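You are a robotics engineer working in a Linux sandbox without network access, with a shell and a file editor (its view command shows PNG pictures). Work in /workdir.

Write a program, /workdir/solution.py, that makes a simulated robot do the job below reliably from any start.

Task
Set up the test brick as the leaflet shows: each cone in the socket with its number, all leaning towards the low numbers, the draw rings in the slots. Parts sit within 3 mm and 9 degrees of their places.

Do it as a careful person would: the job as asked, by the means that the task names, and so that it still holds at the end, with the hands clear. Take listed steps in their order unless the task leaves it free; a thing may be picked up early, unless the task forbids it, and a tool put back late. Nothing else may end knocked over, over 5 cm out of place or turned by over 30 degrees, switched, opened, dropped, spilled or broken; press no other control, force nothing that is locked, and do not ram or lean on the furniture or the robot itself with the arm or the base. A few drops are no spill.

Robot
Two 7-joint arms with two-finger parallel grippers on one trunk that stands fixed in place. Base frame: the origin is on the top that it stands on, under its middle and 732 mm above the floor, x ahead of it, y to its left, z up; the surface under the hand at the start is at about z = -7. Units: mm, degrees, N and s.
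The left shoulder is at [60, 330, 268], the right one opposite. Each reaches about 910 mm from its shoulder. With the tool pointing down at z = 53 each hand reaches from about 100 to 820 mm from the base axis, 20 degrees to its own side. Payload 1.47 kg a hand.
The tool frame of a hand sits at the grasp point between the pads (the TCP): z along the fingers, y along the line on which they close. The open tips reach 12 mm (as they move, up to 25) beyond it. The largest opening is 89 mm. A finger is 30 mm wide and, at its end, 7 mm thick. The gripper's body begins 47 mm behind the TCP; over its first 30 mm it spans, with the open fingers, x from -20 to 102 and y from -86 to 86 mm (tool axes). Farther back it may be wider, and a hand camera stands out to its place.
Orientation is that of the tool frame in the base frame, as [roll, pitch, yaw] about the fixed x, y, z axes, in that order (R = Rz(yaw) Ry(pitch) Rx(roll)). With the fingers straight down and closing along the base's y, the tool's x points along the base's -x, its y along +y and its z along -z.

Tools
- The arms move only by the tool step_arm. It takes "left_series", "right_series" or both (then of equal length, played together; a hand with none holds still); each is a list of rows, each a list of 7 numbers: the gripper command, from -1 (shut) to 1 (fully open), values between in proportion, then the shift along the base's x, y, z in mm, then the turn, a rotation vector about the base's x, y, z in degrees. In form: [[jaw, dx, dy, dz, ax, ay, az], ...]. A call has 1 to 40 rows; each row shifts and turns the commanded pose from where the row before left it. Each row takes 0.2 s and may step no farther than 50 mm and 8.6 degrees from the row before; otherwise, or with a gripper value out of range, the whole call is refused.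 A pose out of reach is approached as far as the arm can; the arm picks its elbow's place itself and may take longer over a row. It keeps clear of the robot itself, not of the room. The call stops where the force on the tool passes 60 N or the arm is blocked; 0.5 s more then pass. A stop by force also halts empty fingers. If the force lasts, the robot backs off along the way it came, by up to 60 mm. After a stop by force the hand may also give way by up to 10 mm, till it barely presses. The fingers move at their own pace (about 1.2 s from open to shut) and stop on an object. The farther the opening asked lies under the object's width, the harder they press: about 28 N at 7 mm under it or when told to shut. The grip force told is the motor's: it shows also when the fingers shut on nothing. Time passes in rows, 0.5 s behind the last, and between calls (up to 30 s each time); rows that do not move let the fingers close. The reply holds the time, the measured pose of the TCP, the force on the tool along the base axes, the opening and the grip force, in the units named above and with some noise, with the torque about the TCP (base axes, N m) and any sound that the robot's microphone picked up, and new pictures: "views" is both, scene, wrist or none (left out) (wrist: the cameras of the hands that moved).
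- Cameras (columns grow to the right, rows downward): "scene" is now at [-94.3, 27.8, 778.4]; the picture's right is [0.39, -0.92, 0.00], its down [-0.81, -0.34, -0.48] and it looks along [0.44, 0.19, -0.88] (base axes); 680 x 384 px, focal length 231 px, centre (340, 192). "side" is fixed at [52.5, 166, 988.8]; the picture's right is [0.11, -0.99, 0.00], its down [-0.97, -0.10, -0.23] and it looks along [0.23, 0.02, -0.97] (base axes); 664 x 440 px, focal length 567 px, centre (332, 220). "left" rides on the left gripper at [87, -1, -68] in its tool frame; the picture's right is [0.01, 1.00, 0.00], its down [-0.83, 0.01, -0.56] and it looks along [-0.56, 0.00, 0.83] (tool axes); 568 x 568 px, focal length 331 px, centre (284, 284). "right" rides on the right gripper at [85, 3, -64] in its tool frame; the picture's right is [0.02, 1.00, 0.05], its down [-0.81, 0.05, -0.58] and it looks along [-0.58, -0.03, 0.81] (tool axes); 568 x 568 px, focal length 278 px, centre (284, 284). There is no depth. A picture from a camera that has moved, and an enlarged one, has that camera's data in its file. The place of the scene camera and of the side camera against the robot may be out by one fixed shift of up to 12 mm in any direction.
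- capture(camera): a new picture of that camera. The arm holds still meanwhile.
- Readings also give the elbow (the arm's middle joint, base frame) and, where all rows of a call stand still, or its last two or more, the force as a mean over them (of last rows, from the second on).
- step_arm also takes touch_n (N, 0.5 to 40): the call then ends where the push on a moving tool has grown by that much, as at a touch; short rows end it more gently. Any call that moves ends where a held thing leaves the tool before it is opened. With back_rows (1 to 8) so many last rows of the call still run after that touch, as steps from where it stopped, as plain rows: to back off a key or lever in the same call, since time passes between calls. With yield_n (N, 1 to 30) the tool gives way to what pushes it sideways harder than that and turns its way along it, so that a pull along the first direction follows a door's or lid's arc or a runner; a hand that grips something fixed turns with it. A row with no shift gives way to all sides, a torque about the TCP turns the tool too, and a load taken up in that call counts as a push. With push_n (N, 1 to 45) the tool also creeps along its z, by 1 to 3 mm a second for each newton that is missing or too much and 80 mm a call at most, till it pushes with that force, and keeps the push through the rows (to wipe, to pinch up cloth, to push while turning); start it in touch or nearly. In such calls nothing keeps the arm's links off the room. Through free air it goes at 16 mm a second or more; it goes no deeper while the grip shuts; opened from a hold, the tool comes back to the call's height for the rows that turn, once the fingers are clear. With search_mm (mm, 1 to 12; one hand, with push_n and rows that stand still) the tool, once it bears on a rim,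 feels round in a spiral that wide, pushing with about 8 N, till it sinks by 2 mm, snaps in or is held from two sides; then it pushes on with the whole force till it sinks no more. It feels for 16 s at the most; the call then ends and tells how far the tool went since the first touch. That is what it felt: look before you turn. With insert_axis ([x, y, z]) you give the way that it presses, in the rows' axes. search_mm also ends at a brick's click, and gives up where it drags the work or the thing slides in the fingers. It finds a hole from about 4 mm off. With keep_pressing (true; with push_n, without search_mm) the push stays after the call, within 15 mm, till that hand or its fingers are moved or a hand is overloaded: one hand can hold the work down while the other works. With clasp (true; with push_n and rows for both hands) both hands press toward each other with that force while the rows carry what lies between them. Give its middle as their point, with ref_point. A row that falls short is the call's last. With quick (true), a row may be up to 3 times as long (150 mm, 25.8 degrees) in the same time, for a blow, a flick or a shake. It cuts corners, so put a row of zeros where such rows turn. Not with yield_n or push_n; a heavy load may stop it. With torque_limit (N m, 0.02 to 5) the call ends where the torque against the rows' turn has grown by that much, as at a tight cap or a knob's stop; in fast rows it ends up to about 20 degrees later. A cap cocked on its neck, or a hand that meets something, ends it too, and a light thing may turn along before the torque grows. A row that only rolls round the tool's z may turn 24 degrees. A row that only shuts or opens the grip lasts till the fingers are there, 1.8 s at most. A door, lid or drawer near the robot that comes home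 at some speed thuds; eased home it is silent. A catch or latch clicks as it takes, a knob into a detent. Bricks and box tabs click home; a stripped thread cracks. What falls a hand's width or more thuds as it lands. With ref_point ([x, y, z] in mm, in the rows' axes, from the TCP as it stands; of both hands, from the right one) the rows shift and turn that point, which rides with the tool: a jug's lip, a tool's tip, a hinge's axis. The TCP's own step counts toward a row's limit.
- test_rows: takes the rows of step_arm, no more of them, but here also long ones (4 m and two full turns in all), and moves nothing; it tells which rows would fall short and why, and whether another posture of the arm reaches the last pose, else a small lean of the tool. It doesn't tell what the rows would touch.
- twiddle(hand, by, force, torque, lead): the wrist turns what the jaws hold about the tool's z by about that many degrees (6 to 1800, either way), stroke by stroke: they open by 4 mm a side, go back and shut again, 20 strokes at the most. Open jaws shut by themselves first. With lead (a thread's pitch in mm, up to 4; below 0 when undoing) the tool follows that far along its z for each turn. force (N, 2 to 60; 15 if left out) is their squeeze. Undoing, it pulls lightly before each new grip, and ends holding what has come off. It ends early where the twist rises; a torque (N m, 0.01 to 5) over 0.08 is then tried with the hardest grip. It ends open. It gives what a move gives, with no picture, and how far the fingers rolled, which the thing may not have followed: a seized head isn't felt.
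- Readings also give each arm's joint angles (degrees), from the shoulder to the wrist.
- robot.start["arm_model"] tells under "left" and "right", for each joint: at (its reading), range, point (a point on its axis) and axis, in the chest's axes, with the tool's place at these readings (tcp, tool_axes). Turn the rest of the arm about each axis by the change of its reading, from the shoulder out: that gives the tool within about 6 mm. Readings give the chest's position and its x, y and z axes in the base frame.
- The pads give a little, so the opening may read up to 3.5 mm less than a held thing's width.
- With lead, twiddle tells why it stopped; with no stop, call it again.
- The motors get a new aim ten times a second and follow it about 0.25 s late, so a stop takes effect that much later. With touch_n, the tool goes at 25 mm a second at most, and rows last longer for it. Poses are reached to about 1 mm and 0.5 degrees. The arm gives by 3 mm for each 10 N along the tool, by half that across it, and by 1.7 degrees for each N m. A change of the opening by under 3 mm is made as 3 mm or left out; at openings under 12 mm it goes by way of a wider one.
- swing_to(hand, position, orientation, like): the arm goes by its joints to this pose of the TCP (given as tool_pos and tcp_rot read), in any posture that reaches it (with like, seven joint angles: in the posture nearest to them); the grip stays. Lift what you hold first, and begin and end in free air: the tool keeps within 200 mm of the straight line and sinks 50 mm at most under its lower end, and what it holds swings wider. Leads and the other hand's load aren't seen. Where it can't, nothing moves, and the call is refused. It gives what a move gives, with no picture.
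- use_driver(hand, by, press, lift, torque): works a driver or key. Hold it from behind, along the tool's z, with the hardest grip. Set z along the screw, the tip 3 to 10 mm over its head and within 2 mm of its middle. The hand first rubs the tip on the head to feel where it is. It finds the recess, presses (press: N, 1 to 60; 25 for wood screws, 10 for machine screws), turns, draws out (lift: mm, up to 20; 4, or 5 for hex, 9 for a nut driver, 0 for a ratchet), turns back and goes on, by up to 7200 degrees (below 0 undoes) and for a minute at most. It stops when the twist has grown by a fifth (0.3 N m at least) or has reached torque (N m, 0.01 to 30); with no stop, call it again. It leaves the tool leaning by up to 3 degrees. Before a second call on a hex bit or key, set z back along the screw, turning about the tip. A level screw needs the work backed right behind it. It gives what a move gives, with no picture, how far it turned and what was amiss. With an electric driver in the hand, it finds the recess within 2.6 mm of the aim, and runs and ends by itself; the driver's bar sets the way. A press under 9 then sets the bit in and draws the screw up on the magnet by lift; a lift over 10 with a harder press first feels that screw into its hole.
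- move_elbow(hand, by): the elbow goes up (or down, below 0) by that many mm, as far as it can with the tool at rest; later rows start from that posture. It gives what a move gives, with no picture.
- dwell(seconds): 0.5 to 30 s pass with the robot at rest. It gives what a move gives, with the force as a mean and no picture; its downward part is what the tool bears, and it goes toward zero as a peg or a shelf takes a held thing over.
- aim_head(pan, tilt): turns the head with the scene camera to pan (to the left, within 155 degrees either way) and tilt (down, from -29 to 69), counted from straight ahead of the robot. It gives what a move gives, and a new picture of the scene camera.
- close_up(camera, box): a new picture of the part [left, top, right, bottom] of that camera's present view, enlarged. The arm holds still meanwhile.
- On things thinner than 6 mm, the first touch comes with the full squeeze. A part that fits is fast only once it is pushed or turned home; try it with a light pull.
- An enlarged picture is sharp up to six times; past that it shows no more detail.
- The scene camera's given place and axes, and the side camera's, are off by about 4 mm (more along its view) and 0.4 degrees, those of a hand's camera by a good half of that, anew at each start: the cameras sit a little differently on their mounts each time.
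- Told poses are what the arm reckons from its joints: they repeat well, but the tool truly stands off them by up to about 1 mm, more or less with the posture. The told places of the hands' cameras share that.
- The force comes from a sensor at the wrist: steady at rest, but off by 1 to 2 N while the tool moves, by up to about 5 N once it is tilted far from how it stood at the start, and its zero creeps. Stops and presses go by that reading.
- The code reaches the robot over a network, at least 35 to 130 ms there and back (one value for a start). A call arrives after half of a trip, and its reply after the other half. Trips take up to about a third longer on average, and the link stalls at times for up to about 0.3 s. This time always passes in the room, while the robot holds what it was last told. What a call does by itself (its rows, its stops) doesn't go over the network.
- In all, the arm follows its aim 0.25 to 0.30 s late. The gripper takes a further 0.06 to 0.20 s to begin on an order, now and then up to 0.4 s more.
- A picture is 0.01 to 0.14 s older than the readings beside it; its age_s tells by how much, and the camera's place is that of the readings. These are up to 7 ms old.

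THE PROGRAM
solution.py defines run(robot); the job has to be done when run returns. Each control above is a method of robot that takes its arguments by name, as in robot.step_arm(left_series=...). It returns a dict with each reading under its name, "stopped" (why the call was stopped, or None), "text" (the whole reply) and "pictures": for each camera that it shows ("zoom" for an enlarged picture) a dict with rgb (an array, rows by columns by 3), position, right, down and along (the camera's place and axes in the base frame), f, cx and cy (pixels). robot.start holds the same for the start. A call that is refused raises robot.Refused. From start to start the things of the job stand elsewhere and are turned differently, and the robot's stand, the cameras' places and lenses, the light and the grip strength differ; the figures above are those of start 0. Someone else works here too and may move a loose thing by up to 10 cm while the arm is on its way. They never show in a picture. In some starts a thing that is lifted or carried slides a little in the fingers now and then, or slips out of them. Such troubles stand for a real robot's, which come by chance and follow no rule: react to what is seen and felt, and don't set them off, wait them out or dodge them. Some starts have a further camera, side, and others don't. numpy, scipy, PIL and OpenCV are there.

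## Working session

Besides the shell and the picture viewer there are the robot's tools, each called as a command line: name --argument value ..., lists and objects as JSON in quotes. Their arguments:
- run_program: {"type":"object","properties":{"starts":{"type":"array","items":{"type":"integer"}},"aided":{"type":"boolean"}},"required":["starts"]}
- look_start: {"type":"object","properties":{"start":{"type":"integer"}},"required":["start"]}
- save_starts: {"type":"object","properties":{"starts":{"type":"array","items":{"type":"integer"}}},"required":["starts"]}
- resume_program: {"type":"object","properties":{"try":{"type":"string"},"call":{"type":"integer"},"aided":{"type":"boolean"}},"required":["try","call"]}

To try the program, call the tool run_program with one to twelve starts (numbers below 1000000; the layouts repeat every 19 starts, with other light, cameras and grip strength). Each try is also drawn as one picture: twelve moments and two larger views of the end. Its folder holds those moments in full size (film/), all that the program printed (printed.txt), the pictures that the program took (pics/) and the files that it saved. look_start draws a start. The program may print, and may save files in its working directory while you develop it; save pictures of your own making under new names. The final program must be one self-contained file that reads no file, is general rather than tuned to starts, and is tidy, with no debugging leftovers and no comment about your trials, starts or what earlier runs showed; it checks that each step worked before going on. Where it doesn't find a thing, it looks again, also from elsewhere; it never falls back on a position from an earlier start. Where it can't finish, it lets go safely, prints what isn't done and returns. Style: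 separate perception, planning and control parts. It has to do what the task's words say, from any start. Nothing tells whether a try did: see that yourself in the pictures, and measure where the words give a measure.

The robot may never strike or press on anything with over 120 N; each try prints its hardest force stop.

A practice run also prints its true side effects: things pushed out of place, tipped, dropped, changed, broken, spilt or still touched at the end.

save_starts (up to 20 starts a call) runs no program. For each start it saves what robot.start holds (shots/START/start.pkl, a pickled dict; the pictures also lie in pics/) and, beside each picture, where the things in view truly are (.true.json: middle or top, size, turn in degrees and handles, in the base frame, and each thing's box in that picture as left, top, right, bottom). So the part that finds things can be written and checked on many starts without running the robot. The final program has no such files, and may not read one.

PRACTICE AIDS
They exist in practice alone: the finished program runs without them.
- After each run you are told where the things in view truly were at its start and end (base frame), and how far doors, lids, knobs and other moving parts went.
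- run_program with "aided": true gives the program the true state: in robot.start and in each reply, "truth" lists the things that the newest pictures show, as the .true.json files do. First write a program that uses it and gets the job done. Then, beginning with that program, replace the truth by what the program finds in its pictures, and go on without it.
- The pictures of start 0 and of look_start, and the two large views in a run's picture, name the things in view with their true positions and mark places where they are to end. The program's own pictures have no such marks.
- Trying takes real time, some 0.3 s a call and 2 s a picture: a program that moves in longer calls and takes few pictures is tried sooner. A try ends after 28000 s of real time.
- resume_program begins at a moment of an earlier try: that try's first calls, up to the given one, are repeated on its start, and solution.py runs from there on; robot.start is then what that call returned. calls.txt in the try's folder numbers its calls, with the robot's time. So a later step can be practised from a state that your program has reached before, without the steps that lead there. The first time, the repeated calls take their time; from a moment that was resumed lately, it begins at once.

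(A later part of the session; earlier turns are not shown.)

run_program --starts '[39,42,50,51,53,55,56,48]' --aided true

```text
start 39: the program ran to its end; ended at 352 s after 271 calls; force stops 0; side effects: none; picture: runs/013_start39/film.png
truly, at the start (base frame, mm): firing cone middle [233.0, -84.0, 42.0], turned -94.0 degrees; firing cone middle [215.0, -18.0, 42.0], turned -135.0 degrees; firing cone middle [198.0, -138.0, 42.0], turned -66.0 degrees; firing cone middle [251.0, -149.0, 42.0], turned -141.0 degrees; firing cone middle [176.0, -55.0, 42.0], turned -166.0 degrees; draw ring middle [318.0, -262.0, 25.0], turned 178.0 degrees; draw ring middle [602.0, -474.0, 25.0], turned 73.0 degrees; draw ring middle [444.0, -347.0, 25.0], turned 44.0 degrees; test brick middle [470.0, -156.0, 14.0], turned -47.0 degrees; leaflet middle [635.0, -24.0, 136.0], turned -41.0 degrees; cone holder middle [211.0, -90.0, 7.0], turned -74.0 degrees
truly, at the end (base frame, mm): firing cone middle [435.0, -79.0, 55.0], turned -47.0 degrees; firing cone middle [462.0, -108.0, 55.0], turned -47.0 degrees; firing cone middle [489.0, -138.0, 55.0], turned -47.0 degrees; firing cone middle [516.0, -167.0, 55.0], turned -48.0 degrees; firing cone middle [543.0, -197.0, 55.0], turned -48.0 degrees; draw ring middle [405.0, -128.0, 46.0], turned -47.0 degrees; draw ring middle [449.0, -176.0, 46.0], turned 133.0 degrees; draw ring middle [494.0, -226.0, 46.0], turned 132.0 degrees
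[177] ring 1 slipped out of the fingers
[271] All cones and rings sit in the brick.
cpu 41

start 42: the program ran to its end; ended at 338 s after 262 calls; force stops 0; side effects: none; picture: runs/013_start42/film.png
truly, at the start (base frame, mm): firing cone middle [111.0, -94.0, 43.0], turned -123.0 degrees; firing cone middle [225.0, -42.0, 43.0], turned -44.0 degrees; firing cone middle [199.0, -91.0, 43.0], turned -21.0 degrees; firing cone middle [87.0, -44.0, 43.0], turned -142.0 degrees; firing cone middle [155.0, -43.0, 43.0], turned -36.0 degrees; draw ring middle [597.0, -500.0, 26.0], turned 153.0 degrees; draw ring middle [242.0, -289.0, 26.0], turned -66.0 degrees; draw ring middle [541.0, -318.0, 26.0], turned -74.0 degrees; leaflet middle [566.0, -12.0, 142.0], turned -40.0 degrees; test brick middle [379.0, -228.0, 15.0], turned -40.0 degrees; cone holder middle [157.0, -67.0, 8.0], turned 1.0 degrees
truly, at the end (base frame, mm): firing cone middle [332.0, -155.0, 56.0], turned -40.0 degrees; firing cone middle [363.0, -181.0, 56.0], turned -40.0 degrees; firing cone middle [394.0, -207.0, 56.0], turned -40.0 degrees; firing cone middle [425.0, -234.0, 56.0], turned -40.0 degrees; firing cone middle [455.0, -259.0, 56.0], turned -40.0 degrees; draw ring middle [358.0, -251.0, 47.0], turned 140.0 degrees; draw ring middle [307.0, -208.0, 47.0], turned -41.0 degrees; draw ring middle [410.0, -295.0, 47.0], turned -40.0 degrees; leaflet middle [566.0, -12.0, 142.0], turned -40.0 degrees
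[262] All cones and rings sit in the brick.
cpu 44

start 50: the program ran to its end; ended at 299 s after 249 calls; force stops 0; side effects: none; picture: runs/013_start50/film.png
truly, at the start (base frame, mm): firing cone middle [189.0, 123.0, 37.0], turned 168.0 degrees; firing cone middle [169.0, 67.0, 37.0], turned -94.0 degrees; firing cone middle [282.0, 18.0, 37.0], turned -145.0 degrees; firing cone middle [227.0, 3.0, 37.0], turned 51.0 degrees; firing cone middle [235.0, 69.0, 37.0], turned 20.0 degrees; draw ring middle [429.0, -375.0, 20.0], turned 60.0 degrees; draw ring middle [513.0, -119.0, 20.0], turned 84.0 degrees; draw ring middle [601.0, -331.0, 20.0], turned 110.0 degrees; leaflet middle [589.0, 56.0, 119.0], turned -41.0 degrees; test brick middle [350.0, -224.0, 8.0], turned -81.0 degrees; cone holder middle [217.0, 52.0, 1.0], turned -49.0 degrees
truly, at the end (base frame, mm): firing cone middle [363.0, -137.0, 51.0], turned -81.0 degrees; firing cone middle [369.0, -178.0, 51.0], turned -81.0 degrees; firing cone middle [375.0, -218.0, 51.0], turned -81.0 degrees; firing cone middle [381.0, -259.0, 51.0], turned -82.0 degrees; firing cone middle [388.0, -300.0, 51.0], turned -81.0 degrees; draw ring middle [308.0, -161.0, 41.0], turned 99.0 degrees; draw ring middle [329.0, -296.0, 41.0], turned 99.0 degrees; draw ring middle [319.0, -229.0, 41.0], turned 99.0 degrees; leaflet middle [589.0, 56.0, 119.0], turned -41.0 degrees
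[249] All cones and rings sit in the brick.
cpu 36

start 51: the program ran to its end; ended at 58 s after 53 calls; force stops 0; side effects: none; picture: runs/013_start51/film.png
truly, at the start (base frame, mm): firing cone middle [248.0, 46.0, 44.0], turned -97.0 degrees; firing cone middle [392.0, 60.0, 44.0], turned -60.0 degrees; firing cone middle [280.0, -6.0, 44.0], turned -144.0 degrees; firing cone middle [367.0, 6.0, 44.0], turned 152.0 degrees; firing cone middle [321.0, 54.0, 44.0], turned 26.0 degrees; draw ring middle [913.0, -162.0, 26.0], turned 74.0 degrees; draw ring middle [541.0, 66.0, 26.0], turned -160.0 degrees; draw ring middle [812.0, -157.0, 26.0], turned -118.0 degrees; cone holder middle [323.0, 28.0, 7.0], turned 6.0 degrees; leaflet middle [685.0, 204.0, 136.0], turned -15.0 degrees; test brick middle [611.0, -128.0, 14.0], turned 37.0 degrees
truly, at the end (base frame, mm): firing cone middle [248.0, 46.0, 44.0], turned -97.0 degrees; firing cone middle [392.0, 60.0, 44.0], turned -60.0 degrees; firing cone middle [280.0, -6.0, 44.0], turned -144.0 degrees; firing cone middle [367.0, 6.0, 44.0], turned 152.0 degrees; firing cone middle [321.0, 54.0, 44.0], turned 26.0 degrees; draw ring middle [913.0, -162.0, 26.0], turned 74.0 degrees; draw ring middle [541.0, 66.0, 26.0], turned -160.0 degrees; draw ring middle [812.0, -157.0, 26.0], turned -118.0 degrees; leaflet middle [685.0, 204.0, 136.0], turned -15.0 degrees
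[53] the brick or the cones' holder cannot be found
[53] Not done: cone 8, cone 9, cone 10, cone 11, cone 12, ring 1, ring 2, ring 3.
cpu 19

start 53: the program ran to its end; ended at 320 s after 257 calls; force stops 0; side effects: none; picture: runs/013_start53/film.png
truly, at the start (base frame, mm): firing cone middle [118.0, -5.0, 37.0], turned -99.0 degrees; firing cone middle [203.0, -92.0, 37.0], turned -110.0 degrees; firing cone middle [181.0, -30.0, 37.0], turned -138.0 degrees; firing cone middle [123.0, -62.0, 37.0], turned 85.0 degrees; firing cone middle [246.0, -54.0, 37.0], turned -134.0 degrees; draw ring middle [307.0, -306.0, 20.0], turned 77.0 degrees; draw ring middle [466.0, -85.0, 20.0], turned -38.0 degrees; draw ring middle [688.0, -264.0, 20.0], turned -176.0 degrees; test brick middle [414.0, -185.0, 8.0], turned -36.0 degrees; leaflet middle [637.0, 12.0, 116.0], turned -23.0 degrees; cone holder middle [175.0, -52.0, 1.0], turned -21.0 degrees
truly, at the end (base frame, mm): firing cone middle [362.0, -115.0, 50.0], turned -36.0 degrees; firing cone middle [394.0, -139.0, 50.0], turned -36.0 degrees; firing cone middle [428.0, -163.0, 50.0], turned -36.0 degrees; firing cone middle [461.0, -187.0, 50.0], turned -35.0 degrees; firing cone middle [494.0, -212.0, 50.0], turned -36.0 degrees; draw ring middle [396.0, -211.0, 41.0], turned 144.0 degrees; draw ring middle [451.0, -251.0, 41.0], turned -36.0 degrees; draw ring middle [340.0, -172.0, 41.0], turned 144.0 degrees; leaflet middle [637.0, 12.0, 116.0], turned -23.0 degrees
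[257] All cones and rings sit in the brick.
cpu 42

start 55: the program ran to its end; ended at 976 s after 707 calls; force stops 0; side effects: none; picture: runs/013_start55/film.png
truly, at the start (base frame, mm): firing cone middle [72.0, -105.0, 45.0], turned -12.0 degrees; firing cone middle [116.0, -143.0, 45.0], turned 82.0 degrees; firing cone middle [203.0, -48.0, 45.0], turned 80.0 degrees; firing cone middle [136.0, -76.0, 45.0], turned -5.0 degrees; firing cone middle [194.0, -109.0, 45.0], turned -113.0 degrees; draw ring middle [589.0, -305.0, 28.0], turned 55.0 degrees; draw ring middle [536.0, -225.0, 28.0], turned 159.0 degrees; draw ring middle [611.0, -164.0, 28.0], turned -149.0 degrees; leaflet middle [575.0, 148.0, 131.0], turned -30.0 degrees; test brick middle [429.0, -46.0, 16.0], turned -15.0 degrees
truly, at the end (base frame, mm): firing cone middle [354.0, 2.0, 59.0], turned -16.0 degrees; firing cone middle [394.0, -9.0, 59.0], turned -15.0 degrees; firing cone middle [435.0, -20.0, 59.0], turned -15.0 degrees; firing cone middle [477.0, -31.0, 59.0], turned -15.0 degrees; firing cone middle [516.0, -41.0, 59.0], turned -16.0 degrees; draw ring middle [422.0, -78.0, 50.0], turned 165.0 degrees; draw ring middle [354.0, -59.0, 50.0], turned 165.0 degrees; draw ring middle [489.0, -96.0, 50.0], turned 165.0 degrees; cone holder middle [147.0, -100.0, 9.0], turned 22.0 degrees
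[36] the right arm has no clear way
[42] the right arm has no clear way
[47] the right arm has no clear way
[53] the right arm has no clear way
[60] the right arm has no clear way
[66] the right arm has no clear way
(60)
[707] All cones and rings sit in the brick.
cpu 249

start 56: the program ran to its end; ended at 334 s after 249 calls; force stops 0; side effects: none; picture: runs/013_start56/film.png
truly, at the start (base frame, mm): firing cone middle [322.0, 403.0, 41.0], turned -96.0 degrees; firing cone middle [345.0, 344.0, 41.0], turned 16.0 degrees; firing cone middle [446.0, 452.0, 41.0], turned 144.0 degrees; firing cone middle [388.0, 467.0, 41.0], turned 33.0 degrees; firing cone middle [392.0, 401.0, 41.0], turned -15.0 degrees; draw ring middle [86.0, -175.0, 22.0], turned 82.0 degrees; draw ring middle [179.0, -14.0, 22.0], turned 158.0 degrees; draw ring middle [129.0, 186.0, 22.0], turned -114.0 degrees; leaflet middle [541.0, -12.0, 135.0], turned -134.0 degrees; test brick middle [333.0, 155.0, 10.0], turned -137.0 degrees; cone holder middle [373.0, 417.0, 3.0], turned -134.0 degrees
truly, at the end (base frame, mm): firing cone middle [420.0, 195.0, 55.0], turned -137.0 degrees; firing cone middle [388.0, 165.0, 55.0], turned -137.0 degrees; firing cone middle [355.0, 137.0, 55.0], turned -138.0 degrees; firing cone middle [324.0, 107.0, 55.0], turned -137.0 degrees; firing cone middle [291.0, 77.0, 55.0], turned -137.0 degrees; draw ring middle [313.0, 180.0, 45.0], turned 42.0 degrees; draw ring middle [366.0, 229.0, 45.0], turned -138.0 degrees; draw ring middle [260.0, 131.0, 45.0], turned -138.0 degrees
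[249] All cones and rings sit in the brick.
cpu 41

start 48: the program ran to its end; ended at 321 s after 248 calls; force stops 0; side effects: none; picture: runs/013_start48/film.png
truly, at the start (base frame, mm): firing cone middle [177.0, -2.0, 40.0], turned -63.0 degrees; firing cone middle [231.0, 110.0, 40.0], turned -71.0 degrees; firing cone middle [229.0, -30.0, 40.0], turned -179.0 degrees; firing cone middle [176.0, 86.0, 40.0], turned -161.0 degrees; firing cone middle [225.0, 43.0, 40.0], turned 114.0 degrees; draw ring middle [175.0, -227.0, 23.0], turned 73.0 degrees; draw ring middle [378.0, -398.0, 23.0], turned -102.0 degrees; draw ring middle [512.0, -368.0, 23.0], turned -109.0 degrees; leaflet middle [582.0, -119.0, 126.0], turned -95.0 degrees; test brick middle [274.0, -277.0, 11.0], turned -100.0 degrees; cone holder middle [203.0, 41.0, 4.0], turned -91.0 degrees; brush jar middle [638.0, -759.0, 60.0], turned -178.0 degrees
truly, at the end (base frame, mm): firing cone middle [315.0, -198.0, 54.0], turned -100.0 degrees; firing cone middle [308.0, -239.0, 54.0], turned -100.0 degrees; firing cone middle [301.0, -279.0, 54.0], turned -100.0 degrees; firing cone middle [294.0, -321.0, 54.0], turned -100.0 degrees; firing cone middle [287.0, -361.0, 54.0], turned -99.0 degrees; draw ring middle [255.0, -203.0, 44.0], turned 81.0 degrees; draw ring middle [232.0, -339.0, 44.0], turned -100.0 degrees; draw ring middle [244.0, -271.0, 44.0], turned 80.0 degrees
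[248] All cones and rings sit in the brick.
cpu 39
```

```bash
cd /workdir && cat f.sh st.py show.py; . ./f.sh; f 013_start51 0 60 150; echo; f 013_start39 168 200 150
```

```text
f () 
{ 
    awk -F'[][]' -v a=$2 -v b=$3 '$2>=a&&$2<=b' runs/$1/trace.txt | sed 's/  */ /g' | cut -c1-${4:-125}
}
"""state(run,n): replays a run with its own solution up to call n; returns module and job"""
import replay,numpy as np
def state(run,n):
    run='runs/'+run.replace('_','_start');m=replay.module(run+'/solution.py');m._ECHO=True;m._print=lambda *a:None;J=[]
    init=m.Job.__init__
    def i2(s,r): J.append(s);init(s,r)
    m.Job.__init__=i2
    try: m.run(replay.Fake(run,n))
    except replay.End: pass
    return m,J[0]
"""show.py RUN:N[:fn] ... draws the stored (or re-run with -r) results"""
from dev import *;import lib,replay,sys;from lib import *
def overlay(c,rerun=False):
    a=replay.dec(c['args'],lib);v=a[0]
    r=getattr(lib,c['fn'])(*a,**{k:replay.dec(x,lib) for k,x in c['kw'].items()}) if rerun else c['result']
    if c['fn']=='find_cone_in_hole': r=r[0];sh=CONE;oth=a[2]
    else: sh=a[1];oth=next((x for x in a[2:] if isinstance(x,list) and x and isinstance(x[0],list) and isinstance(x[0][0],Solid)),[])
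    if c['fn']=='find_blocks': r=r[0] if r else (0,None)
    q,pose=r;im=np.ascontiguousarray(np.uint8(np.clip(v.rgb*min(2,110/v.rgb.mean()),0,255)))
    if pose is not None:
        s=Sighting(v,sh,v.likeness(colour_in(v,part_mask(v,sh,pose))) if sh in(CONE,RING) else None,oth);s.find_edges(pose,2);im=draw(s,pose,im)
    cv2.putText(im,f"{c['run'][5:]}:{c['n']} {c['caller']} {q:.2f}",(5,18),0,.6,(255,255,0),2);return im
if __name__=='__main__':
    ims=[]
    for x in sys.argv[1:]:
        if x[0]=='-': continue
        r,n,*fn=x.split(':');r=glob.glob('runs/'+r.replace('_','_start'))[0]
        for c in replay.cases(r):
            if c['n']==int(n) and c['fn'] not in('find_blobs','measure_block') and (not fn or c['fn']==fn[0]): ims.append(overlay(c,'-r' in sys.argv))
    mont(ims,'v/a.png',3 if len(ims)>4 else 2,480 if len(ims)>4 else 568)
[0] calibrate [-2.7 0.9 4.2]
[0] calibrate [ 2.7 2. -5.6]
[1] find_blocks brick [0.84, 0.51, 0.5, 0.29] [ 614.4 -125.9 10.8] yaw 37.3 tilt 0.0 ERR [ 3.4 2.1 -3.2] 0.3 t0
[2] find_blocks brick [0.82, 0.43, 0.41] [ 614.2 -126. 10.8] yaw 37.2 tilt 0.0 ERR [ 3.2 2. -3.2] 0.2 t0
[2] find_blocks holder [0.26, 0.19, 0.14, 0.0] [131.4 354.1 4. ] yaw -123.2 tilt 0.0 ERR [-191.6 326.1 -3. ] -129.2 t0
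[3] find_blocks holder [0.1] [140.5 372.1 4. ] yaw -123.9 tilt 0.0 ERR [-182.5 344.1 -3. ] -129.9 t0
[4] find_blocks holder [0.0, 0.0] [517.4 249.6 4. ] yaw 70.1 tilt 0.0 ERR [194.4 221.6 -3. ] 64.1 t0
[5] find_blocks holder [0.27, 0.14, 0.11, 0.0] [ 65.3 -311.3 4. ] yaw -10.4 tilt 0.0 ERR [-257.7 -339.3 -3. ] -16.4 t0
[6] find_blocks holder [0.15] [ 56.9 -314.1 4. ] yaw 3.1 tilt 0.0 ERR [-266.1 -342.1 -3. ] -2.9 t0
[7] find_blocks holder [0.09] [288.9 359.1 4. ] yaw -151.0 tilt 0.0 ERR [-34.1 331.1 -3. ] -157.0 t0
[12] find_blocks holder [0.41, 0.28, 0.26, 0.06] [ 533.6 -178.4 4. ] yaw -49.2 tilt 0.0 ERR [ 210.6 -206.4 -3. ] -55.2 t0
[13] find_blocks holder [0.21] [ 559.1 -153.8 4. ] yaw 130.6 tilt 0.0 ERR [ 236.1 -181.8 -3. ] 124.6 t0
[14] find_blocks holder [0.09] [559. 157.8 4. ] yaw -21.0 tilt 0.0 ERR [236. 129.8 -3. ] -27.0 t0
[17] find_blocks holder [0.27, 0.25, 0.24, 0.21] [586.2 -95.1 4. ] yaw 35.2 tilt 0.0 ERR [ 263.2 -123.1 -3. ] 29.2 t0
[18] find_blocks holder [0.24, 0.19] [585.8 -98.9 4. ] yaw 35.4 tilt 0.0 ERR [ 262.8 -126.9 -3. ] 29.4 t0
[19] find_blocks holder [0.14] [ 544.6 -134.7 4. ] yaw 42.6 tilt 0.0 ERR [ 221.6 -162.7 -3. ] 36.6 t0
[22] find_blocks holder [0.25, 0.24, 0.23, 0.18] [821.9 110.8 4. ] yaw 159.8 tilt 0.0
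[23] find_blocks holder [0.23] [818.3 108. 4. ] yaw 164.6 tilt 0.0
[24] find_blocks holder [0.08, 0.08, 0.07] [1246.2 176.9 4. ] yaw 38.8 tilt 0.0
[27] find_blocks holder [0.29, 0.16] [ 72. -294.2 4. ] yaw -0.4 tilt 0.0 ERR [-251. -322.2 -3. ] -6.4 t0
[28] find_blocks holder [] None
[29] find_blocks holder [0.16] [ 25.8 -38.6 4. ] yaw -89.3 tilt 0.0 ERR [-297.2 -66.6 -3. ] -95.3 t0
[32] find_blocks holder [0.09] [770.4 -87. 4. ] yaw 124.7 tilt 0.0
[33] find_blocks holder [0.05] [778.3 -94.1 4. ] yaw 124.9 tilt 0.0
[36] find_blocks holder [0.24, 0.13, 0.12, 0.12] [ 503.7 -161.8 4. ] yaw 128.5 tilt 0.0
[37] find_blocks holder [0.18, 0.11] [360.9 -58.1 4. ] yaw -38.0 tilt 0.0
[38] find_blocks holder [0.0] [304.9 -91.4 4. ] yaw -12.6 tilt 0.0
[41] find_blocks holder [0.84, 0.33, 0.28, 0.13] [323. 27.3 4. ] yaw 5.5 tilt 0.0 ERR [ 0. -0.7 -3. ] -0.5 t0
[42] find_blocks holder [0.13, 0.0] [100.2 272.2 4. ] yaw 23.6 tilt 0.0 ERR [-222.8 244.2 -3. ] 17.6 t0
[43] find_blocks holder [0.24] [ 85.7 325.4 4. ] yaw 74.7 tilt 0.0 ERR [-237.3 297.4 -3. ] 68.7 t0
[46] find_blocks holder [0.32, 0.25] [1330.4 114. 4. ] yaw -5.6 tilt 0.0
[47] find_blocks holder [0.13, 0.1] [1332.1 112.9 4. ] yaw -6.6 tilt 0.0
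[48] find_blocks holder [0.14, 0.12, 0.03] [1331.6 112.8 4. ] yaw -6.5 tilt 0.0
[51] find_blocks holder [0.16, 0.16, 0.11, 0.0] [524.7 214.2 4. ] yaw 69.6 tilt 0.0
[52] find_blocks holder [0.01, 0.0] [514.3 250.2 4. ] yaw 74.6 tilt 0.0
[53] find_blocks holder [0.09] [153.6 348.8 4. ] yaw 30.2 tilt 0.0
[53] >> the brick or the cones' holder cannot be found
[53] >> Not done: cone 8, cone 9, cone 10, cone 11, cone 12, ring 1, ring 2, ring 3.

[169] recognise fit_part ring 0.96 [ 316.6 -261.6 24.5] yaw -2.5 tilt 0.0 ERR [-1.4 0.4 -0.5] -0.5 t0
[173] settle [-0.5 0.1 0.1 -0.1 -0.2 -0.2]
[174] grip 0.00 14.30 [ 0. -0.4 -0.2]
[177] STOP stopped in row 4 (right hand): the held thing left the tool; the commanded pose is now the measured one
[177] >> ring 1 slipped out of the fingers
[180] track_block fit_block brick 0.90 [ 472.5 -156.1 13.3] yaw -47.5 tilt 0.0 ERR [ 1.5 -0.1 -0.7] -0.5 t0
[180] track_block fit_block holder 0.88 [211.3 -89.5 6.3] yaw -74.5 tilt 0.0 ERR [ 0.3 0.5 -0.7] -0.5 t0
[180] blobs [[279, 330], [389, 119]]
[181] blobs [[282, 284]]
[181] spot_part find_part ring 0.81 [ 281.1 -271.3 17.2] yaw -153.9 tilt 77.3 ERR [ 0.1 -0.3 -0.8] 0.1 t78
[181] CHOOSE ring 1 right 5.95 0.00 14.46 [ 14.6 223.7 35.4 0. -0. -168.5] [ 32.7 396. 54.5 -76.2 -13.1 -80.2]
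[182] grip 34.46 34.80 [-0.1 -0.3 -0.3]
[185] recognise fit_part ring 0.99 [ 281.4 -270.8 17.2] yaw -153.8 tilt 77.3 ERR [ 0.4 0.2 -0.8] 0.2 t78
[187] recognise fit_part ring 0.99 [ 281.7 -270.7 17.4] yaw -153.8 tilt 77.3 ERR [ 0.7 0.3 -0.6] 0.2 t78
[191] settle [ 0.1 -0. -0.2 -0. -0. -0.2]
[192] grip 0.00 15.20 [-0.3 0.2 -0.1]
[196] track_block fit_block brick 0.93 [ 471.7 -156.9 13.3] yaw -47.5 tilt 0.0 ERR [ 0.7 -0.9 -0.7] -0.5 t0
[197] see_hold fit_part ring 0.99 [ 404.3 -128. 178.1] yaw -47.9 tilt 0.1 ERR [-0.7 0. 0.1] 0.1 t1
[197] hold [ 0.3 0.5 0.2 -0.2 -0.2 0.1] 15.20
[199] align fit_block brick 0.88 [ 471.3 -156.2 13.7] yaw -47.6 tilt 0.0 ERR [ 0.3 -0.2 -0.3] -0.6 t0
[199] see_hold fit_part ring 0.99 [ 403.5 -129.2 72.7] yaw -47.5 tilt 0.0 ERR [-0.5 -0.2 -0.3] -0.5 t0
[199] hold [ 0.3 -0.2 -0.5 -0.1 0.1 -0.1] 15.20
```

View /workdir/runs/013_start51/film.png

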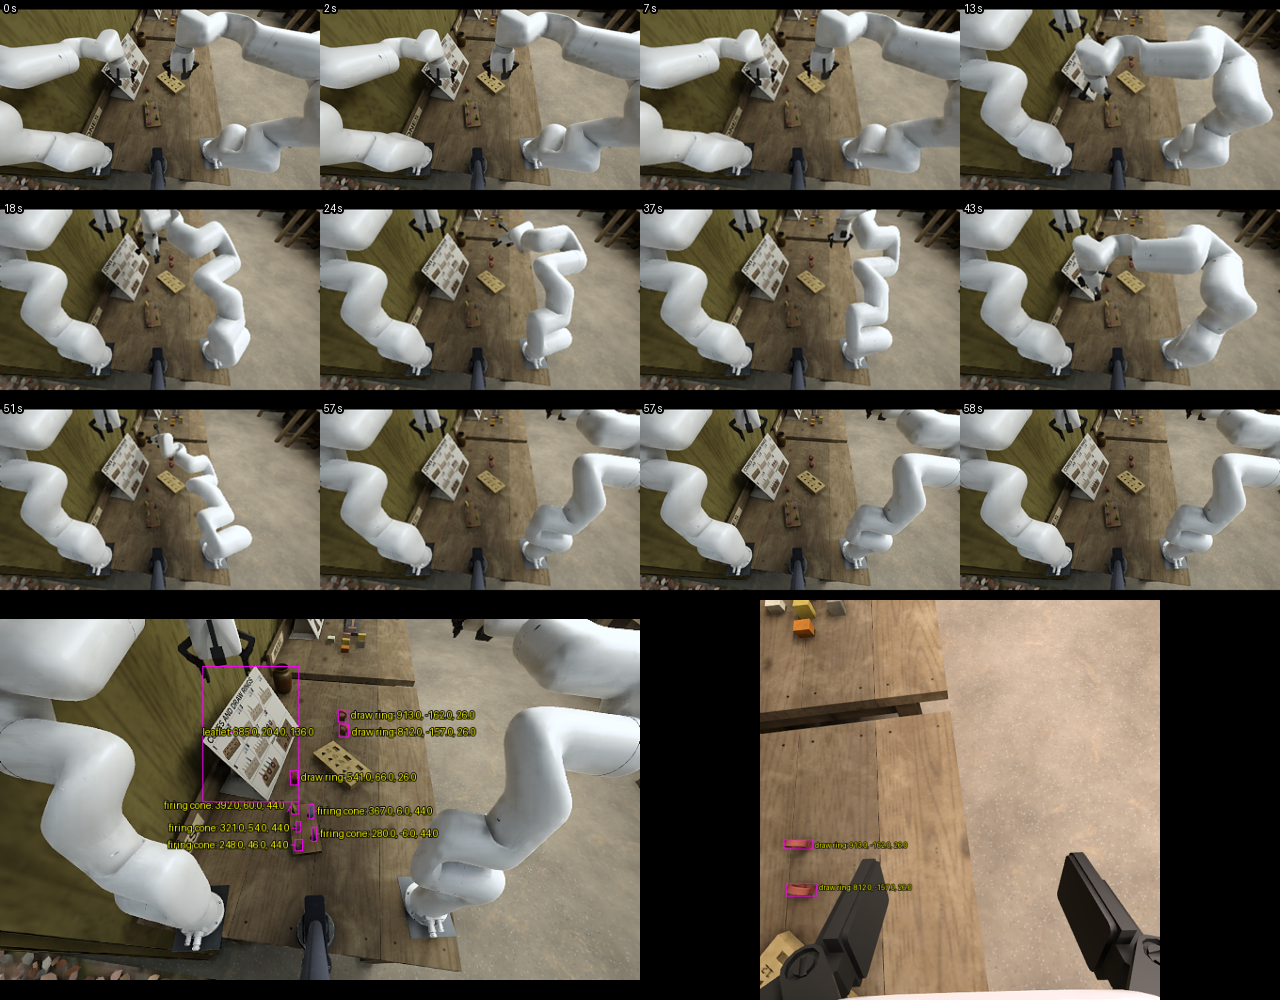

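```bash
cd /workdir && ls runs/013_start51/pics | head -20; cat mont.py dev.py | head -60; cat replay.py; cat ev.py
```

```text
000_left.json
000_left.png
000_right.json
000_right.png
000_scene.json
000_scene.png
000_side.json
000_side.png
001_scene.json
001_scene.png
002_zoom.json
002_zoom.png
003_zoom.json
003_zoom.png
004_zoom.json
004_zoom.png
005_side.json
005_side.png
006_zoom.json
006_zoom.png
import sys
from PIL import Image
def mont(files,out,cols,cell=None):
    ims=[Image.open(f).convert('RGB') if isinstance(f,str) else Image.fromarray(f) for f in files]
    if cell: ims=[i.resize((cell,int(i.height*cell/i.width)),Image.LANCZOS) for i in ims]
    w=max(i.width for i in ims);h=max(i.height for i in ims)
    M=Image.new('RGB',(w*min(cols,len(ims)),h*((len(ims)+cols-1)//cols)))
    for k,i in enumerate(ims): M.paste(i,(w*(k%cols),h*(k//cols)))
    M.save(out)
if __name__=='__main__':
    mont(sys.argv[4:],sys.argv[1],int(sys.argv[2]),int(sys.argv[3]))
import numpy as np, cv2, pickle, json, glob, os
from PIL import Image
from mont import mont
def truth(s):
    th={}
    for f in glob.glob(f'shots/{s}/pics/*.true.json'):
        for t in json.load(open(f))['things']:
            th[(t['name'],tuple(t['centre']))]=t
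    return list(th.values())
def start(s): return pickle.load(open(f'shots/{s}/start.pkl','rb'))
def loadpic(f):
    f=f.rsplit('.',1)[0] if f.endswith(('.png','.json')) else f
    d=json.load(open(f+'.json'))
    for k in ('position','right','down','along'): d[k]=np.array(d[k])
    d['rgb']=np.array(Image.open(f+'.png').convert('RGB'));return d
def proj(p,X):
    d=np.asarray(X,float)-p['position']; z=d@p['along']
    return np.stack([p['cx']+p['f']*(d@p['right'])/z,p['cy']+p['f']*(d@p['down'])/z],-1)
def rect(p,o,u,v,W,H):
    j,i=np.meshgrid((np.arange(W)+.5)/W,(np.arange(H)+.5)/H)
    X=o+j[...,None]*u+i[...,None]*v
    q=(proj(p,X)-.5).astype(np.float32)
    return cv2.remap(p['rgb'],q[...,0],q[...,1],cv2.INTER_CUBIC)
def Rz(a):
    a=np.radians(a);return np.array([[np.cos(a),-np.sin(a),0],[np.sin(a),np.cos(a),0],[0,0,1]])
from scipy.spatial.transform import Rotation as Rot
def grid(im,x0,y0,ppm,step,sy=-1):
    im=im.copy();H,W=im.shape[:2]
    for x in np.arange(np.ceil(x0/step)*step,x0+W/ppm,step):
        u=int((x-x0)*ppm);im[::4,u]=(0,255,255);cv2.putText(im,str(int(x)),(u+1,10),0,.33,(255,255,0),1)
    for k in range(-1000,1000):
        y=k*step;v=int((y-y0)*ppm*sy)
        if 0<=v<H: im[v,::4]=(0,255,255);cv2.putText(im,str(int(y)),(0,v-1),0,.33,(255,255,0),1)
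    return im
def tool(rd,h): return np.array(rd[h+'_tool_pos']),Rot.from_euler('xyz',rd[h+'_tcp_rot'],degrees=True).as_matrix()
def draw(s,pose,im=None,k=1):
    import lib
    im=np.ascontiguousarray(s.view.rgb.astype(np.uint8)) if im is None else im
    if k>1 and im.shape[1]==s.view.size[0]: im=cv2.resize(im,None,fx=k,fy=k,interpolation=cv2.INTER_CUBIC)
    if not len(s.points): return im
    m=s.misses(pose);q=s.view.project(lib.apply(pose,s.points))*k
    for (u,v),e,w in zip(q,m,s.weights):
        cv2.circle(im,(int(u),int(v)),1,(0,255,0) if abs(e)<max(1.2,.3/s.step) and w>.3 else (255,0,255),-1)
    return im
np.set_printoptions(precision=2,suppress=True,linewidth=170)
"""replay.py RUN : replays a run with its own solution.py and stores the perception calls as cases."""
import sys,pickle,glob,importlib.util,numpy as np,os,json
from PIL import Image
class End(BaseException): pass
def load_log(run):
    L=pickle.load(open(run+'/log.pkl','rb'))
    nums=sorted({os.path.basename(f).split('_')[0] for f in glob.glob(run+'/pics/*.png')},key=int);i=0
    for n,k,r in L:
        if r.get('pictures'):
            for c,p in r['pictures'].items(): p['file']=f'{run}/pics/{nums[i]}_{c}.png'
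            i+=1
    return L
def with_rgb(p): return dict(p,rgb=np.array(Image.open(p['file']).convert('RGB')))
class Fake:
    class Refused(Exception): pass
    def __init__(s,run,upto=10**9):
        s.L=load_log(run);s.i=0;s.upto=upto;s.start=s.get(0)
    def get(s,i):
        r=dict(s.L[i][2]);r['pictures']={c:with_rgb(p) for c,p in (r.get('pictures') or {}).items()};return r
    def __getattr__(s,name):
        def f(**k):
            s.i+=1
            if s.i>=len(s.L) or s.i>s.upto or s.L[s.i][0]!=name: raise End(s.i,name)
            if 'refused' in s.L[s.i][2]: raise s.Refused(s.L[s.i][2]['refused'])
            return s.get(s.i)
        return f
def module(path):
    sp=importlib.util.spec_from_file_location('sol',path);m=importlib.util.module_from_spec(sp);sp.loader.exec_module(m);return m
def cases(run):
    if os.path.exists(run+'/cases.pkl'): return pickle.load(open(run+'/cases.pkl','rb'))
    m=module(run+'/solution.py');m._ECHO=True;m._print=lambda *a:None;out=[]
    init=m.View.__init__
    def vi(s,p,offset=(0,0,0),cover=()):
        init(s,p,offset,cover);s._src=({k:v for k,v in p.items() if k!='rgb'},offset)
    m.View.__init__=vi
    def enc(a):
        if isinstance(a,m.View): return ('#view',*a._src,enc(a.cover))
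        if isinstance(a,m.Shape): return ('#shape',m._N[a].upper())
        if isinstance(a,m.Solid): return ('#solid',a.corners)
        if isinstance(a,(list,tuple)): return [enc(x) for x in a]
        return a
    for name in ('fit_block','fit_part','find_part','measure_block','find_blocks','find_cone_in_hole','find_blobs'):
        def wrap(f,name=name):
            def g(*a,**k):
                c=sys._getframe(1).f_code.co_name;r=f(*a,**k)
                if c!='<genexpr>': out.append(dict(run=run,n=m._R.n,fn=name,caller=c,args=enc(a),kw={x:enc(y) for x,y in k.items()},result=enc(r),truth=m._R.truth))
                return r
            return g
        if hasattr(m,name): setattr(m,name,wrap(getattr(m,name)))
    try: m.run(Fake(run))
    except End as e: print('replay ended',e)
    except Exception as e: print('exception',repr(e))
    pickle.dump(out,open(run+'/cases.pkl','wb'));return out
_S={}
def dec(a,lib):
    if isinstance(a,tuple):
        if a[0]=='#view': return lib.View(with_rgb(a[1]),a[2],dec(a[3],lib))
        if a[0]=='#shape': return getattr(lib,a[1])
        if a[0]=='#solid':
            k=a[1].tobytes()
            for sh in (lib.BRICK,lib.HOLDER):
                if a[1].shape==(8,3) and np.abs(a[1]-sh.solids[0].corners).max()<1: return sh.solids[0]
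            if k not in _S: _S[k]=lib.Solid(a[1])
            return _S[k]
    if isinstance(a,list): return [dec(x,lib) for x in a]
    return a
if __name__=='__main__':
    for r in sys.argv[1:]: print(r,len(cases(r)))
"""ev.py fn[,fn] runglob [perturb|false] [thr]"""
from dev import *;import lib,replay,sys,collections;from lib import *
NM={BRICK:'test brick',HOLDER:'cone holder',CONE:'firing cone',RING:'draw ring'}
def err(sh,pose,truth):
    T=[t for t in truth or [] if t['name']==NM[sh]]
    if pose is None or not T: return np.full(4,np.nan)
    c=apply(pose,sh.middle);t=min(T,key=lambda t:length(c-t['centre']));e=wrap(heading(pose[:3,0])-t['yaw'])
    return np.array([*(c-t['centre']),wrap(2*e)/2 if sh is RING else e])
if __name__=='__main__':
  fns=sys.argv[1].split(',');mode=sys.argv[3] if len(sys.argv)>3 else '';thr=float(sys.argv[4]) if len(sys.argv)>4 else .65
  rng=np.random.default_rng(0);Q=collections.defaultdict(list)
  for run in sorted(glob.glob('runs/'+sys.argv[2])):
    if not os.path.exists(run+'/trace.txt'): continue
    for c in replay.cases(run):
        if c['fn'] not in fns: continue
        a=replay.dec(c['args'],lib);kw={k:replay.dec(x,lib) for k,x in c['kw'].items()};f=getattr(lib,c['fn'])
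        sh=CONE if c['fn']=='find_cone_in_hole' else a[1]
        if mode=='perturb':
            r0=f(*a,**kw)
            a[2]=nudged(r0.pose,rng.uniform(-1.5,1.5,6)*a[3],a[5] if len(a)>5 else None) if c['fn']=='fit_part' else nudged(r0.pose,rng.uniform(-1.5,1.5,6)*a[3]*[1,1,0,0,0,.3])
        if mode=='false':
            d=circle(1,1,rng.uniform(0,360))[0];a[2]=nudged(a[2],[*d*16,0,0,60 if c['fn']=='fit_part' else 0])
        r=f(*a,**kw)
        if c['fn']=='find_cone_in_hole': r=r[0]
        if c['fn']=='find_blocks':
            for m in r:
                e=err(sh,m.pose,c['truth'])
                if not np.isnan(e[0]): Q['block '+str(length(e)<20)].append(m.quality)
                if (length(e)<20)!=(m.quality>thr) and not np.isnan(e[0]): print(run,c['n'],NM[sh],round(m.quality,2),e)
            continue
        e=err(sh,r.pose,c['truth']);Q[c['caller']+' '+NM[sh]].append(r.quality)
        if mode=='perturb':
            d=np.abs(apply(r.pose,sh.corners)-apply(r0.pose,sh.corners)).max()
            if d>1.5 and r.quality<r0.quality-.05: print(run,c['n'],c['caller'],NM[sh],round(r0.quality,2),round(r.quality,2),round(d,1))
        elif (r.quality>thr) if mode=='false' else (r.quality<thr or abs(e[3])>5): print(run,c['n'],c['caller'],NM[sh],round(r.quality,2),e)
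  for k,q in Q.items(): print(k,len(q),np.percentile(q,[0,10,50,90,100]))
```

```bash
cd /workdir && P=runs/013_start51/pics; ls $P | grep -v json | tr '\n' ' '; python mont.py v/a.png 3 560 $P/001_scene.png $P/005_side.png $(ls $P/*_right.png | sed -n '2p;5p;8p') $P/000_right.png
```

```text
000_left.png 000_right.png 000_scene.png 000_side.png 001_scene.png 002_zoom.png 003_zoom.png 004_zoom.png 005_side.png 006_zoom.png 008_zoom.png 014_right.png 015_zoom.png 016_zoom.png 019_right.png 020_zoom.png 021_zoom.png 026_right.png 027_zoom.png 028_zoom.png 031_right.png 032_zoom.png 033_zoom.png 037_right.png 038_zoom.png 042_right.png 043_zoom.png 044_zoom.png 048_right.png 049_zoom.png 050_zoom.png 054_right.png 055_zoom.png 056_zoom.png 060_scene.png 061_zoom.png 062_zoom.png 
```

View /workdir/v/a.png

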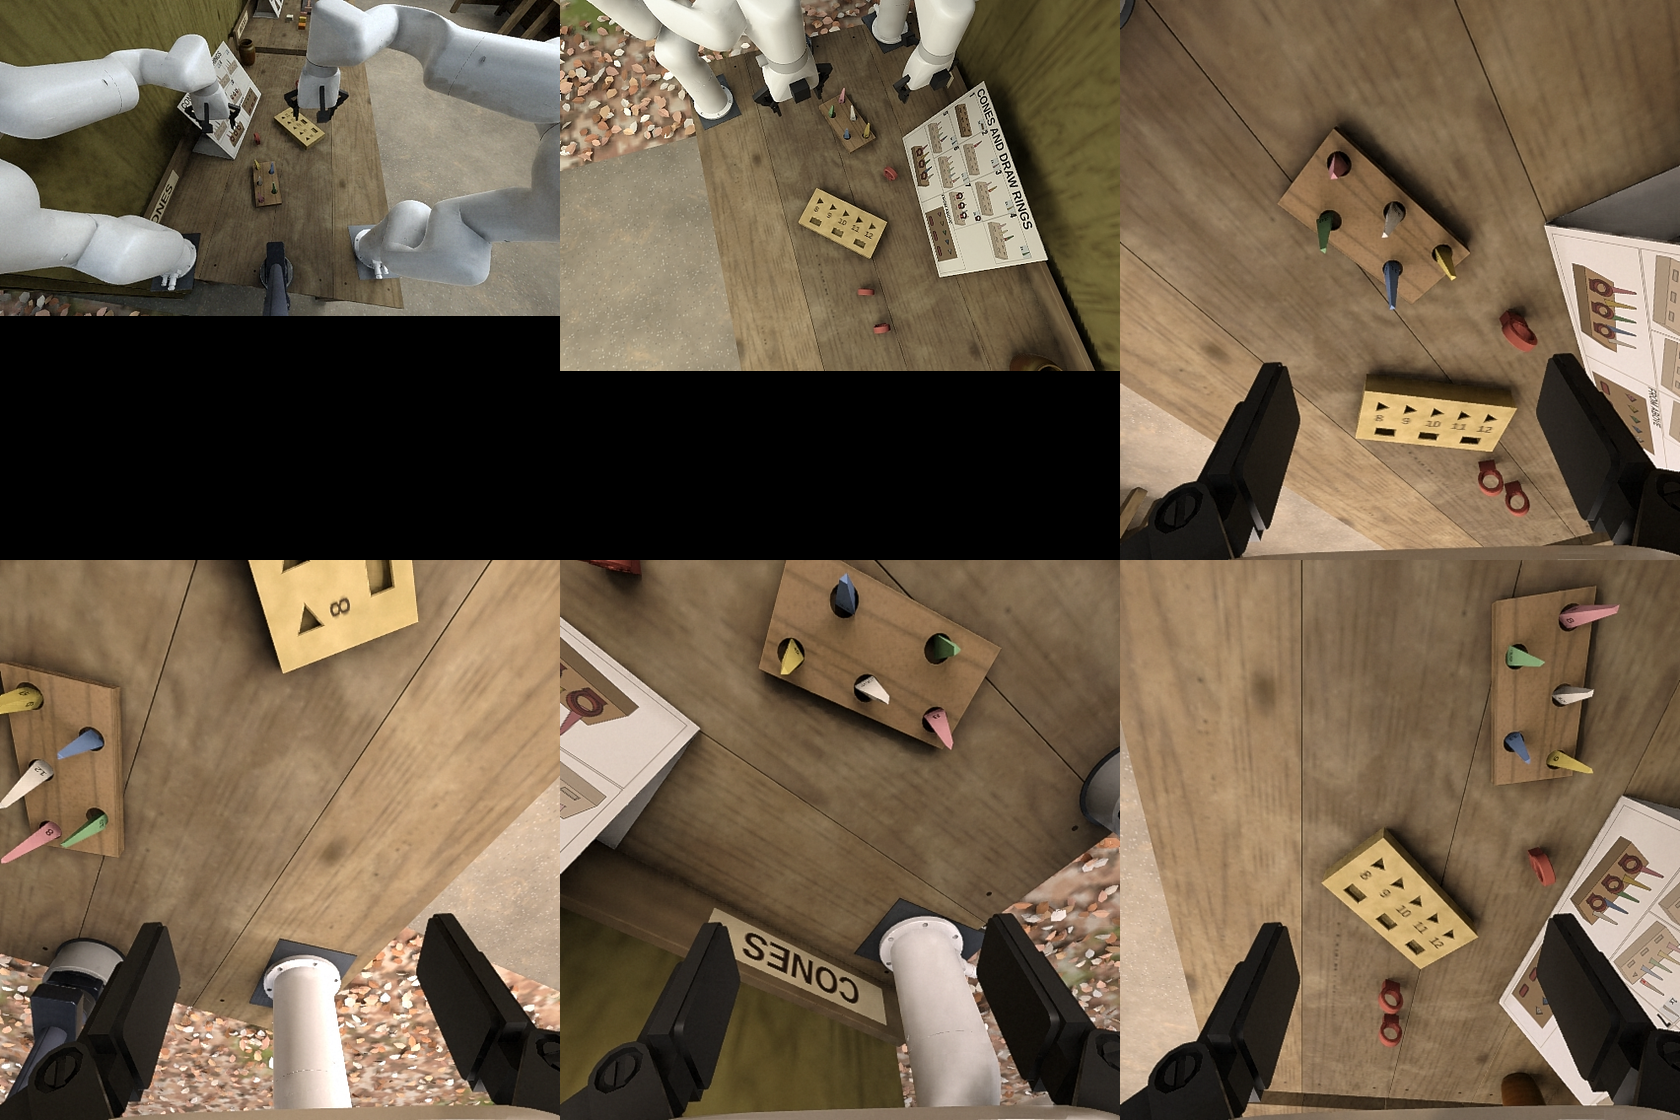

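save_starts --starts '[38,39,40,41,42,43,44,45,46,47,48,49,50,51,52,53,54,55,56,57]'

```text
shots/38: start.pkl, pics/000_scene.true.json, pics/000_right.true.json, pics/000_left.true.json, pics/000_side.true.json
shots/39: start.pkl, pics/000_scene.true.json, pics/000_right.true.json, pics/000_left.true.json, pics/000_side.true.json
shots/40: start.pkl, pics/000_scene.true.json, pics/000_right.true.json, pics/000_left.true.json, pics/000_side.true.json
shots/41: start.pkl, pics/000_scene.true.json, pics/000_right.true.json, pics/000_left.true.json, pics/000_side.true.json
shots/42: start.pkl, pics/000_scene.true.json, pics/000_right.true.json, pics/000_left.true.json, pics/000_side.true.json
shots/43: start.pkl, pics/000_scene.true.json, pics/000_right.true.json, pics/000_left.true.json, pics/000_side.true.json
shots/44: start.pkl, pics/000_scene.true.json, pics/000_right.true.json, pics/000_left.true.json, pics/000_side.true.json
shots/45: start.pkl, pics/000_scene.true.json, pics/000_right.true.json, pics/000_left.true.json, pics/000_side.true.json
shots/46: start.pkl, pics/000_scene.true.json, pics/000_right.true.json, pics/000_left.true.json, pics/000_side.true.json
shots/47: start.pkl, pics/000_scene.true.json, pics/000_right.true.json, pics/000_left.true.json, pics/000_side.true.json
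shots/48: start.pkl, pics/000_scene.true.json, pics/000_right.true.json, pics/000_left.true.json, pics/000_side.true.json
shots/49: start.pkl, pics/000_scene.true.json, pics/000_right.true.json, pics/000_left.true.json, pics/000_side.true.json
shots/50: start.pkl, pics/000_scene.true.json, pics/000_right.true.json, pics/000_left.true.json, pics/000_side.true.json
shots/51: start.pkl, pics/000_scene.true.json, pics/000_right.true.json, pics/000_left.true.json, pics/000_side.true.json
start 52: the simulator could not run this start; take another
shots/53: start.pkl, pics/000_scene.true.json, pics/000_right.true.json, pics/000_left.true.json, pics/000_side.true.json
shots/54: start.pkl, pics/000_scene.true.json, pics/000_right.true.json, pics/000_left.true.json, pics/000_side.true.json
shots/55: start.pkl, pics/000_scene.true.json, pics/000_right.true.json, pics/000_left.true.json, pics/000_side.true.json
shots/56: start.pkl, pics/000_scene.true.json, pics/000_right.true.json, pics/000_left.true.json, pics/000_side.true.json
shots/57: start.pkl, pics/000_scene.true.json, pics/000_right.true.json, pics/000_left.true.json, pics/000_side.true.json
```

save_starts --starts '[58,59,60,61,62,63,64,65,66,67,68,69,70,71,72,73,74,75,76,77]'

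```text
shots/58: start.pkl, pics/000_scene.true.json, pics/000_right.true.json, pics/000_left.true.json, pics/000_side.true.json
shots/59: start.pkl, pics/000_scene.true.json, pics/000_right.true.json, pics/000_left.true.json, pics/000_side.true.json
shots/60: start.pkl, pics/000_scene.true.json, pics/000_right.true.json, pics/000_left.true.json, pics/000_side.true.json
shots/61: start.pkl, pics/000_scene.true.json, pics/000_right.true.json, pics/000_left.true.json, pics/000_side.true.json
shots/62: start.pkl, pics/000_scene.true.json, pics/000_right.true.json, pics/000_left.true.json, pics/000_side.true.json
shots/63: start.pkl, pics/000_scene.true.json, pics/000_right.true.json, pics/000_left.true.json, pics/000_side.true.json
shots/64: start.pkl, pics/000_scene.true.json, pics/000_right.true.json, pics/000_left.true.json, pics/000_side.true.json
shots/65: start.pkl, pics/000_scene.true.json, pics/000_right.true.json, pics/000_left.true.json, pics/000_side.true.json
shots/66: start.pkl, pics/000_scene.true.json, pics/000_right.true.json, pics/000_left.true.json, pics/000_side.true.json
shots/67: start.pkl, pics/000_scene.true.json, pics/000_right.true.json, pics/000_left.true.json, pics/000_side.true.json
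shots/68: start.pkl, pics/000_scene.true.json, pics/000_right.true.json, pics/000_left.true.json, pics/000_side.true.json
shots/69: start.pkl, pics/000_scene.true.json, pics/000_right.true.json, pics/000_left.true.json, pics/000_side.true.json
shots/70: start.pkl, pics/000_scene.true.json, pics/000_right.true.json, pics/000_left.true.json, pics/000_side.true.json
shots/71: start.pkl, pics/000_scene.true.json, pics/000_right.true.json, pics/000_left.true.json, pics/000_side.true.json
shots/72: start.pkl, pics/000_scene.true.json, pics/000_right.true.json, pics/000_left.true.json, pics/000_side.true.json
shots/73: start.pkl, pics/000_scene.true.json, pics/000_right.true.json, pics/000_left.true.json, pics/000_side.true.json
shots/74: start.pkl, pics/000_scene.true.json, pics/000_right.true.json, pics/000_left.true.json, pics/000_side.true.json
shots/75: start.pkl, pics/000_scene.true.json, pics/000_right.true.json, pics/000_left.true.json, pics/000_side.true.json
shots/76: start.pkl, pics/000_scene.true.json, pics/000_right.true.json, pics/000_left.true.json, pics/000_side.true.json
shots/77: start.pkl, pics/000_scene.true.json, pics/000_right.true.json, pics/000_left.true.json, pics/000_side.true.json
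```

save_starts --starts '[78,79,80,81,82,83,84,85,86,87,88,89,90,91,92,93,94,95,96,97]'

```text
shots/78: start.pkl, pics/000_scene.true.json, pics/000_right.true.json, pics/000_left.true.json, pics/000_side.true.json
shots/79: start.pkl, pics/000_scene.true.json, pics/000_right.true.json, pics/000_left.true.json, pics/000_side.true.json
shots/80: start.pkl, pics/000_scene.true.json, pics/000_right.true.json, pics/000_left.true.json, pics/000_side.true.json
shots/81: start.pkl, pics/000_scene.true.json, pics/000_right.true.json, pics/000_left.true.json, pics/000_side.true.json
shots/82: start.pkl, pics/000_scene.true.json, pics/000_right.true.json, pics/000_left.true.json, pics/000_side.true.json
shots/83: start.pkl, pics/000_scene.true.json, pics/000_right.true.json, pics/000_left.true.json, pics/000_side.true.json
shots/84: start.pkl, pics/000_scene.true.json, pics/000_right.true.json, pics/000_left.true.json, pics/000_side.true.json
start 85: the simulator could not run this start; take another
shots/86: start.pkl, pics/000_scene.true.json, pics/000_right.true.json, pics/000_left.true.json, pics/000_side.true.json
shots/87: start.pkl, pics/000_scene.true.json, pics/000_right.true.json, pics/000_left.true.json, pics/000_side.true.json
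shots/88: start.pkl, pics/000_scene.true.json, pics/000_right.true.json, pics/000_left.true.json, pics/000_side.true.json
shots/89: start.pkl, pics/000_scene.true.json, pics/000_right.true.json, pics/000_left.true.json, pics/000_side.true.json
shots/90: start.pkl, pics/000_scene.true.json, pics/000_right.true.json, pics/000_left.true.json, pics/000_side.true.json
shots/91: start.pkl, pics/000_scene.true.json, pics/000_right.true.json, pics/000_left.true.json, pics/000_side.true.json
shots/92: start.pkl, pics/000_scene.true.json, pics/000_right.true.json, pics/000_left.true.json, pics/000_side.true.json
shots/93: start.pkl, pics/000_scene.true.json, pics/000_right.true.json, pics/000_left.true.json, pics/000_side.true.json
shots/94: start.pkl, pics/000_scene.true.json, pics/000_right.true.json, pics/000_left.true.json, pics/000_side.true.json
shots/95: start.pkl, pics/000_scene.true.json, pics/000_right.true.json, pics/000_left.true.json, pics/000_side.true.json
shots/96: start.pkl, pics/000_scene.true.json, pics/000_right.true.json, pics/000_left.true.json, pics/000_side.true.json
shots/97: start.pkl, pics/000_scene.true.json, pics/000_right.true.json, pics/000_left.true.json, pics/000_side.true.json
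```

```bash
cd /workdir && cat t7.py | head -40; df -h . | tail -1; du -sh runs shots
```

```text
from dev import *
from lib import *
import time,sys
def cover(d,own=None):
    c=[(m,np.eye(4)) for m in MAST]
    for h in HANDS:
        a=Arm(h,d);c+=([a.column()]+gripper_solids(a.tool,a.opening)[:-1]) if h==own else a.solids()+gripper_solids(a.tool,a.opening)
    return c
if __name__=='__main__':
  B={}
  for s in map(int,sys.argv[1:]):
    d=start(s)
    v=View(d['pictures']['scene'],cover=cover(d));t=time.time()
    P=find_leaflet(v);L=[t for t in truth(s) if t['name']=='leaflet'][0]
    if P is None: print(s,'none');continue
    b=find_bench(v,P);B[s]=(P,b)
    if length(P[:2,3]-L['centre'][:2])>18: print(s,P[:2,3]-L['centre'][:2],round(heading(P[:3,0])-L['yaw'],1),round(length(P[:3,0])*410-L['size'][0]),round(heading(b[:3,0]),1),round(time.time()-t,1))
  pickle.dump(B,open('bench.pkl','wb'))
/dev/vda        252G  3.6G   78G   5% /
1.5G	runs
500M	shots
```

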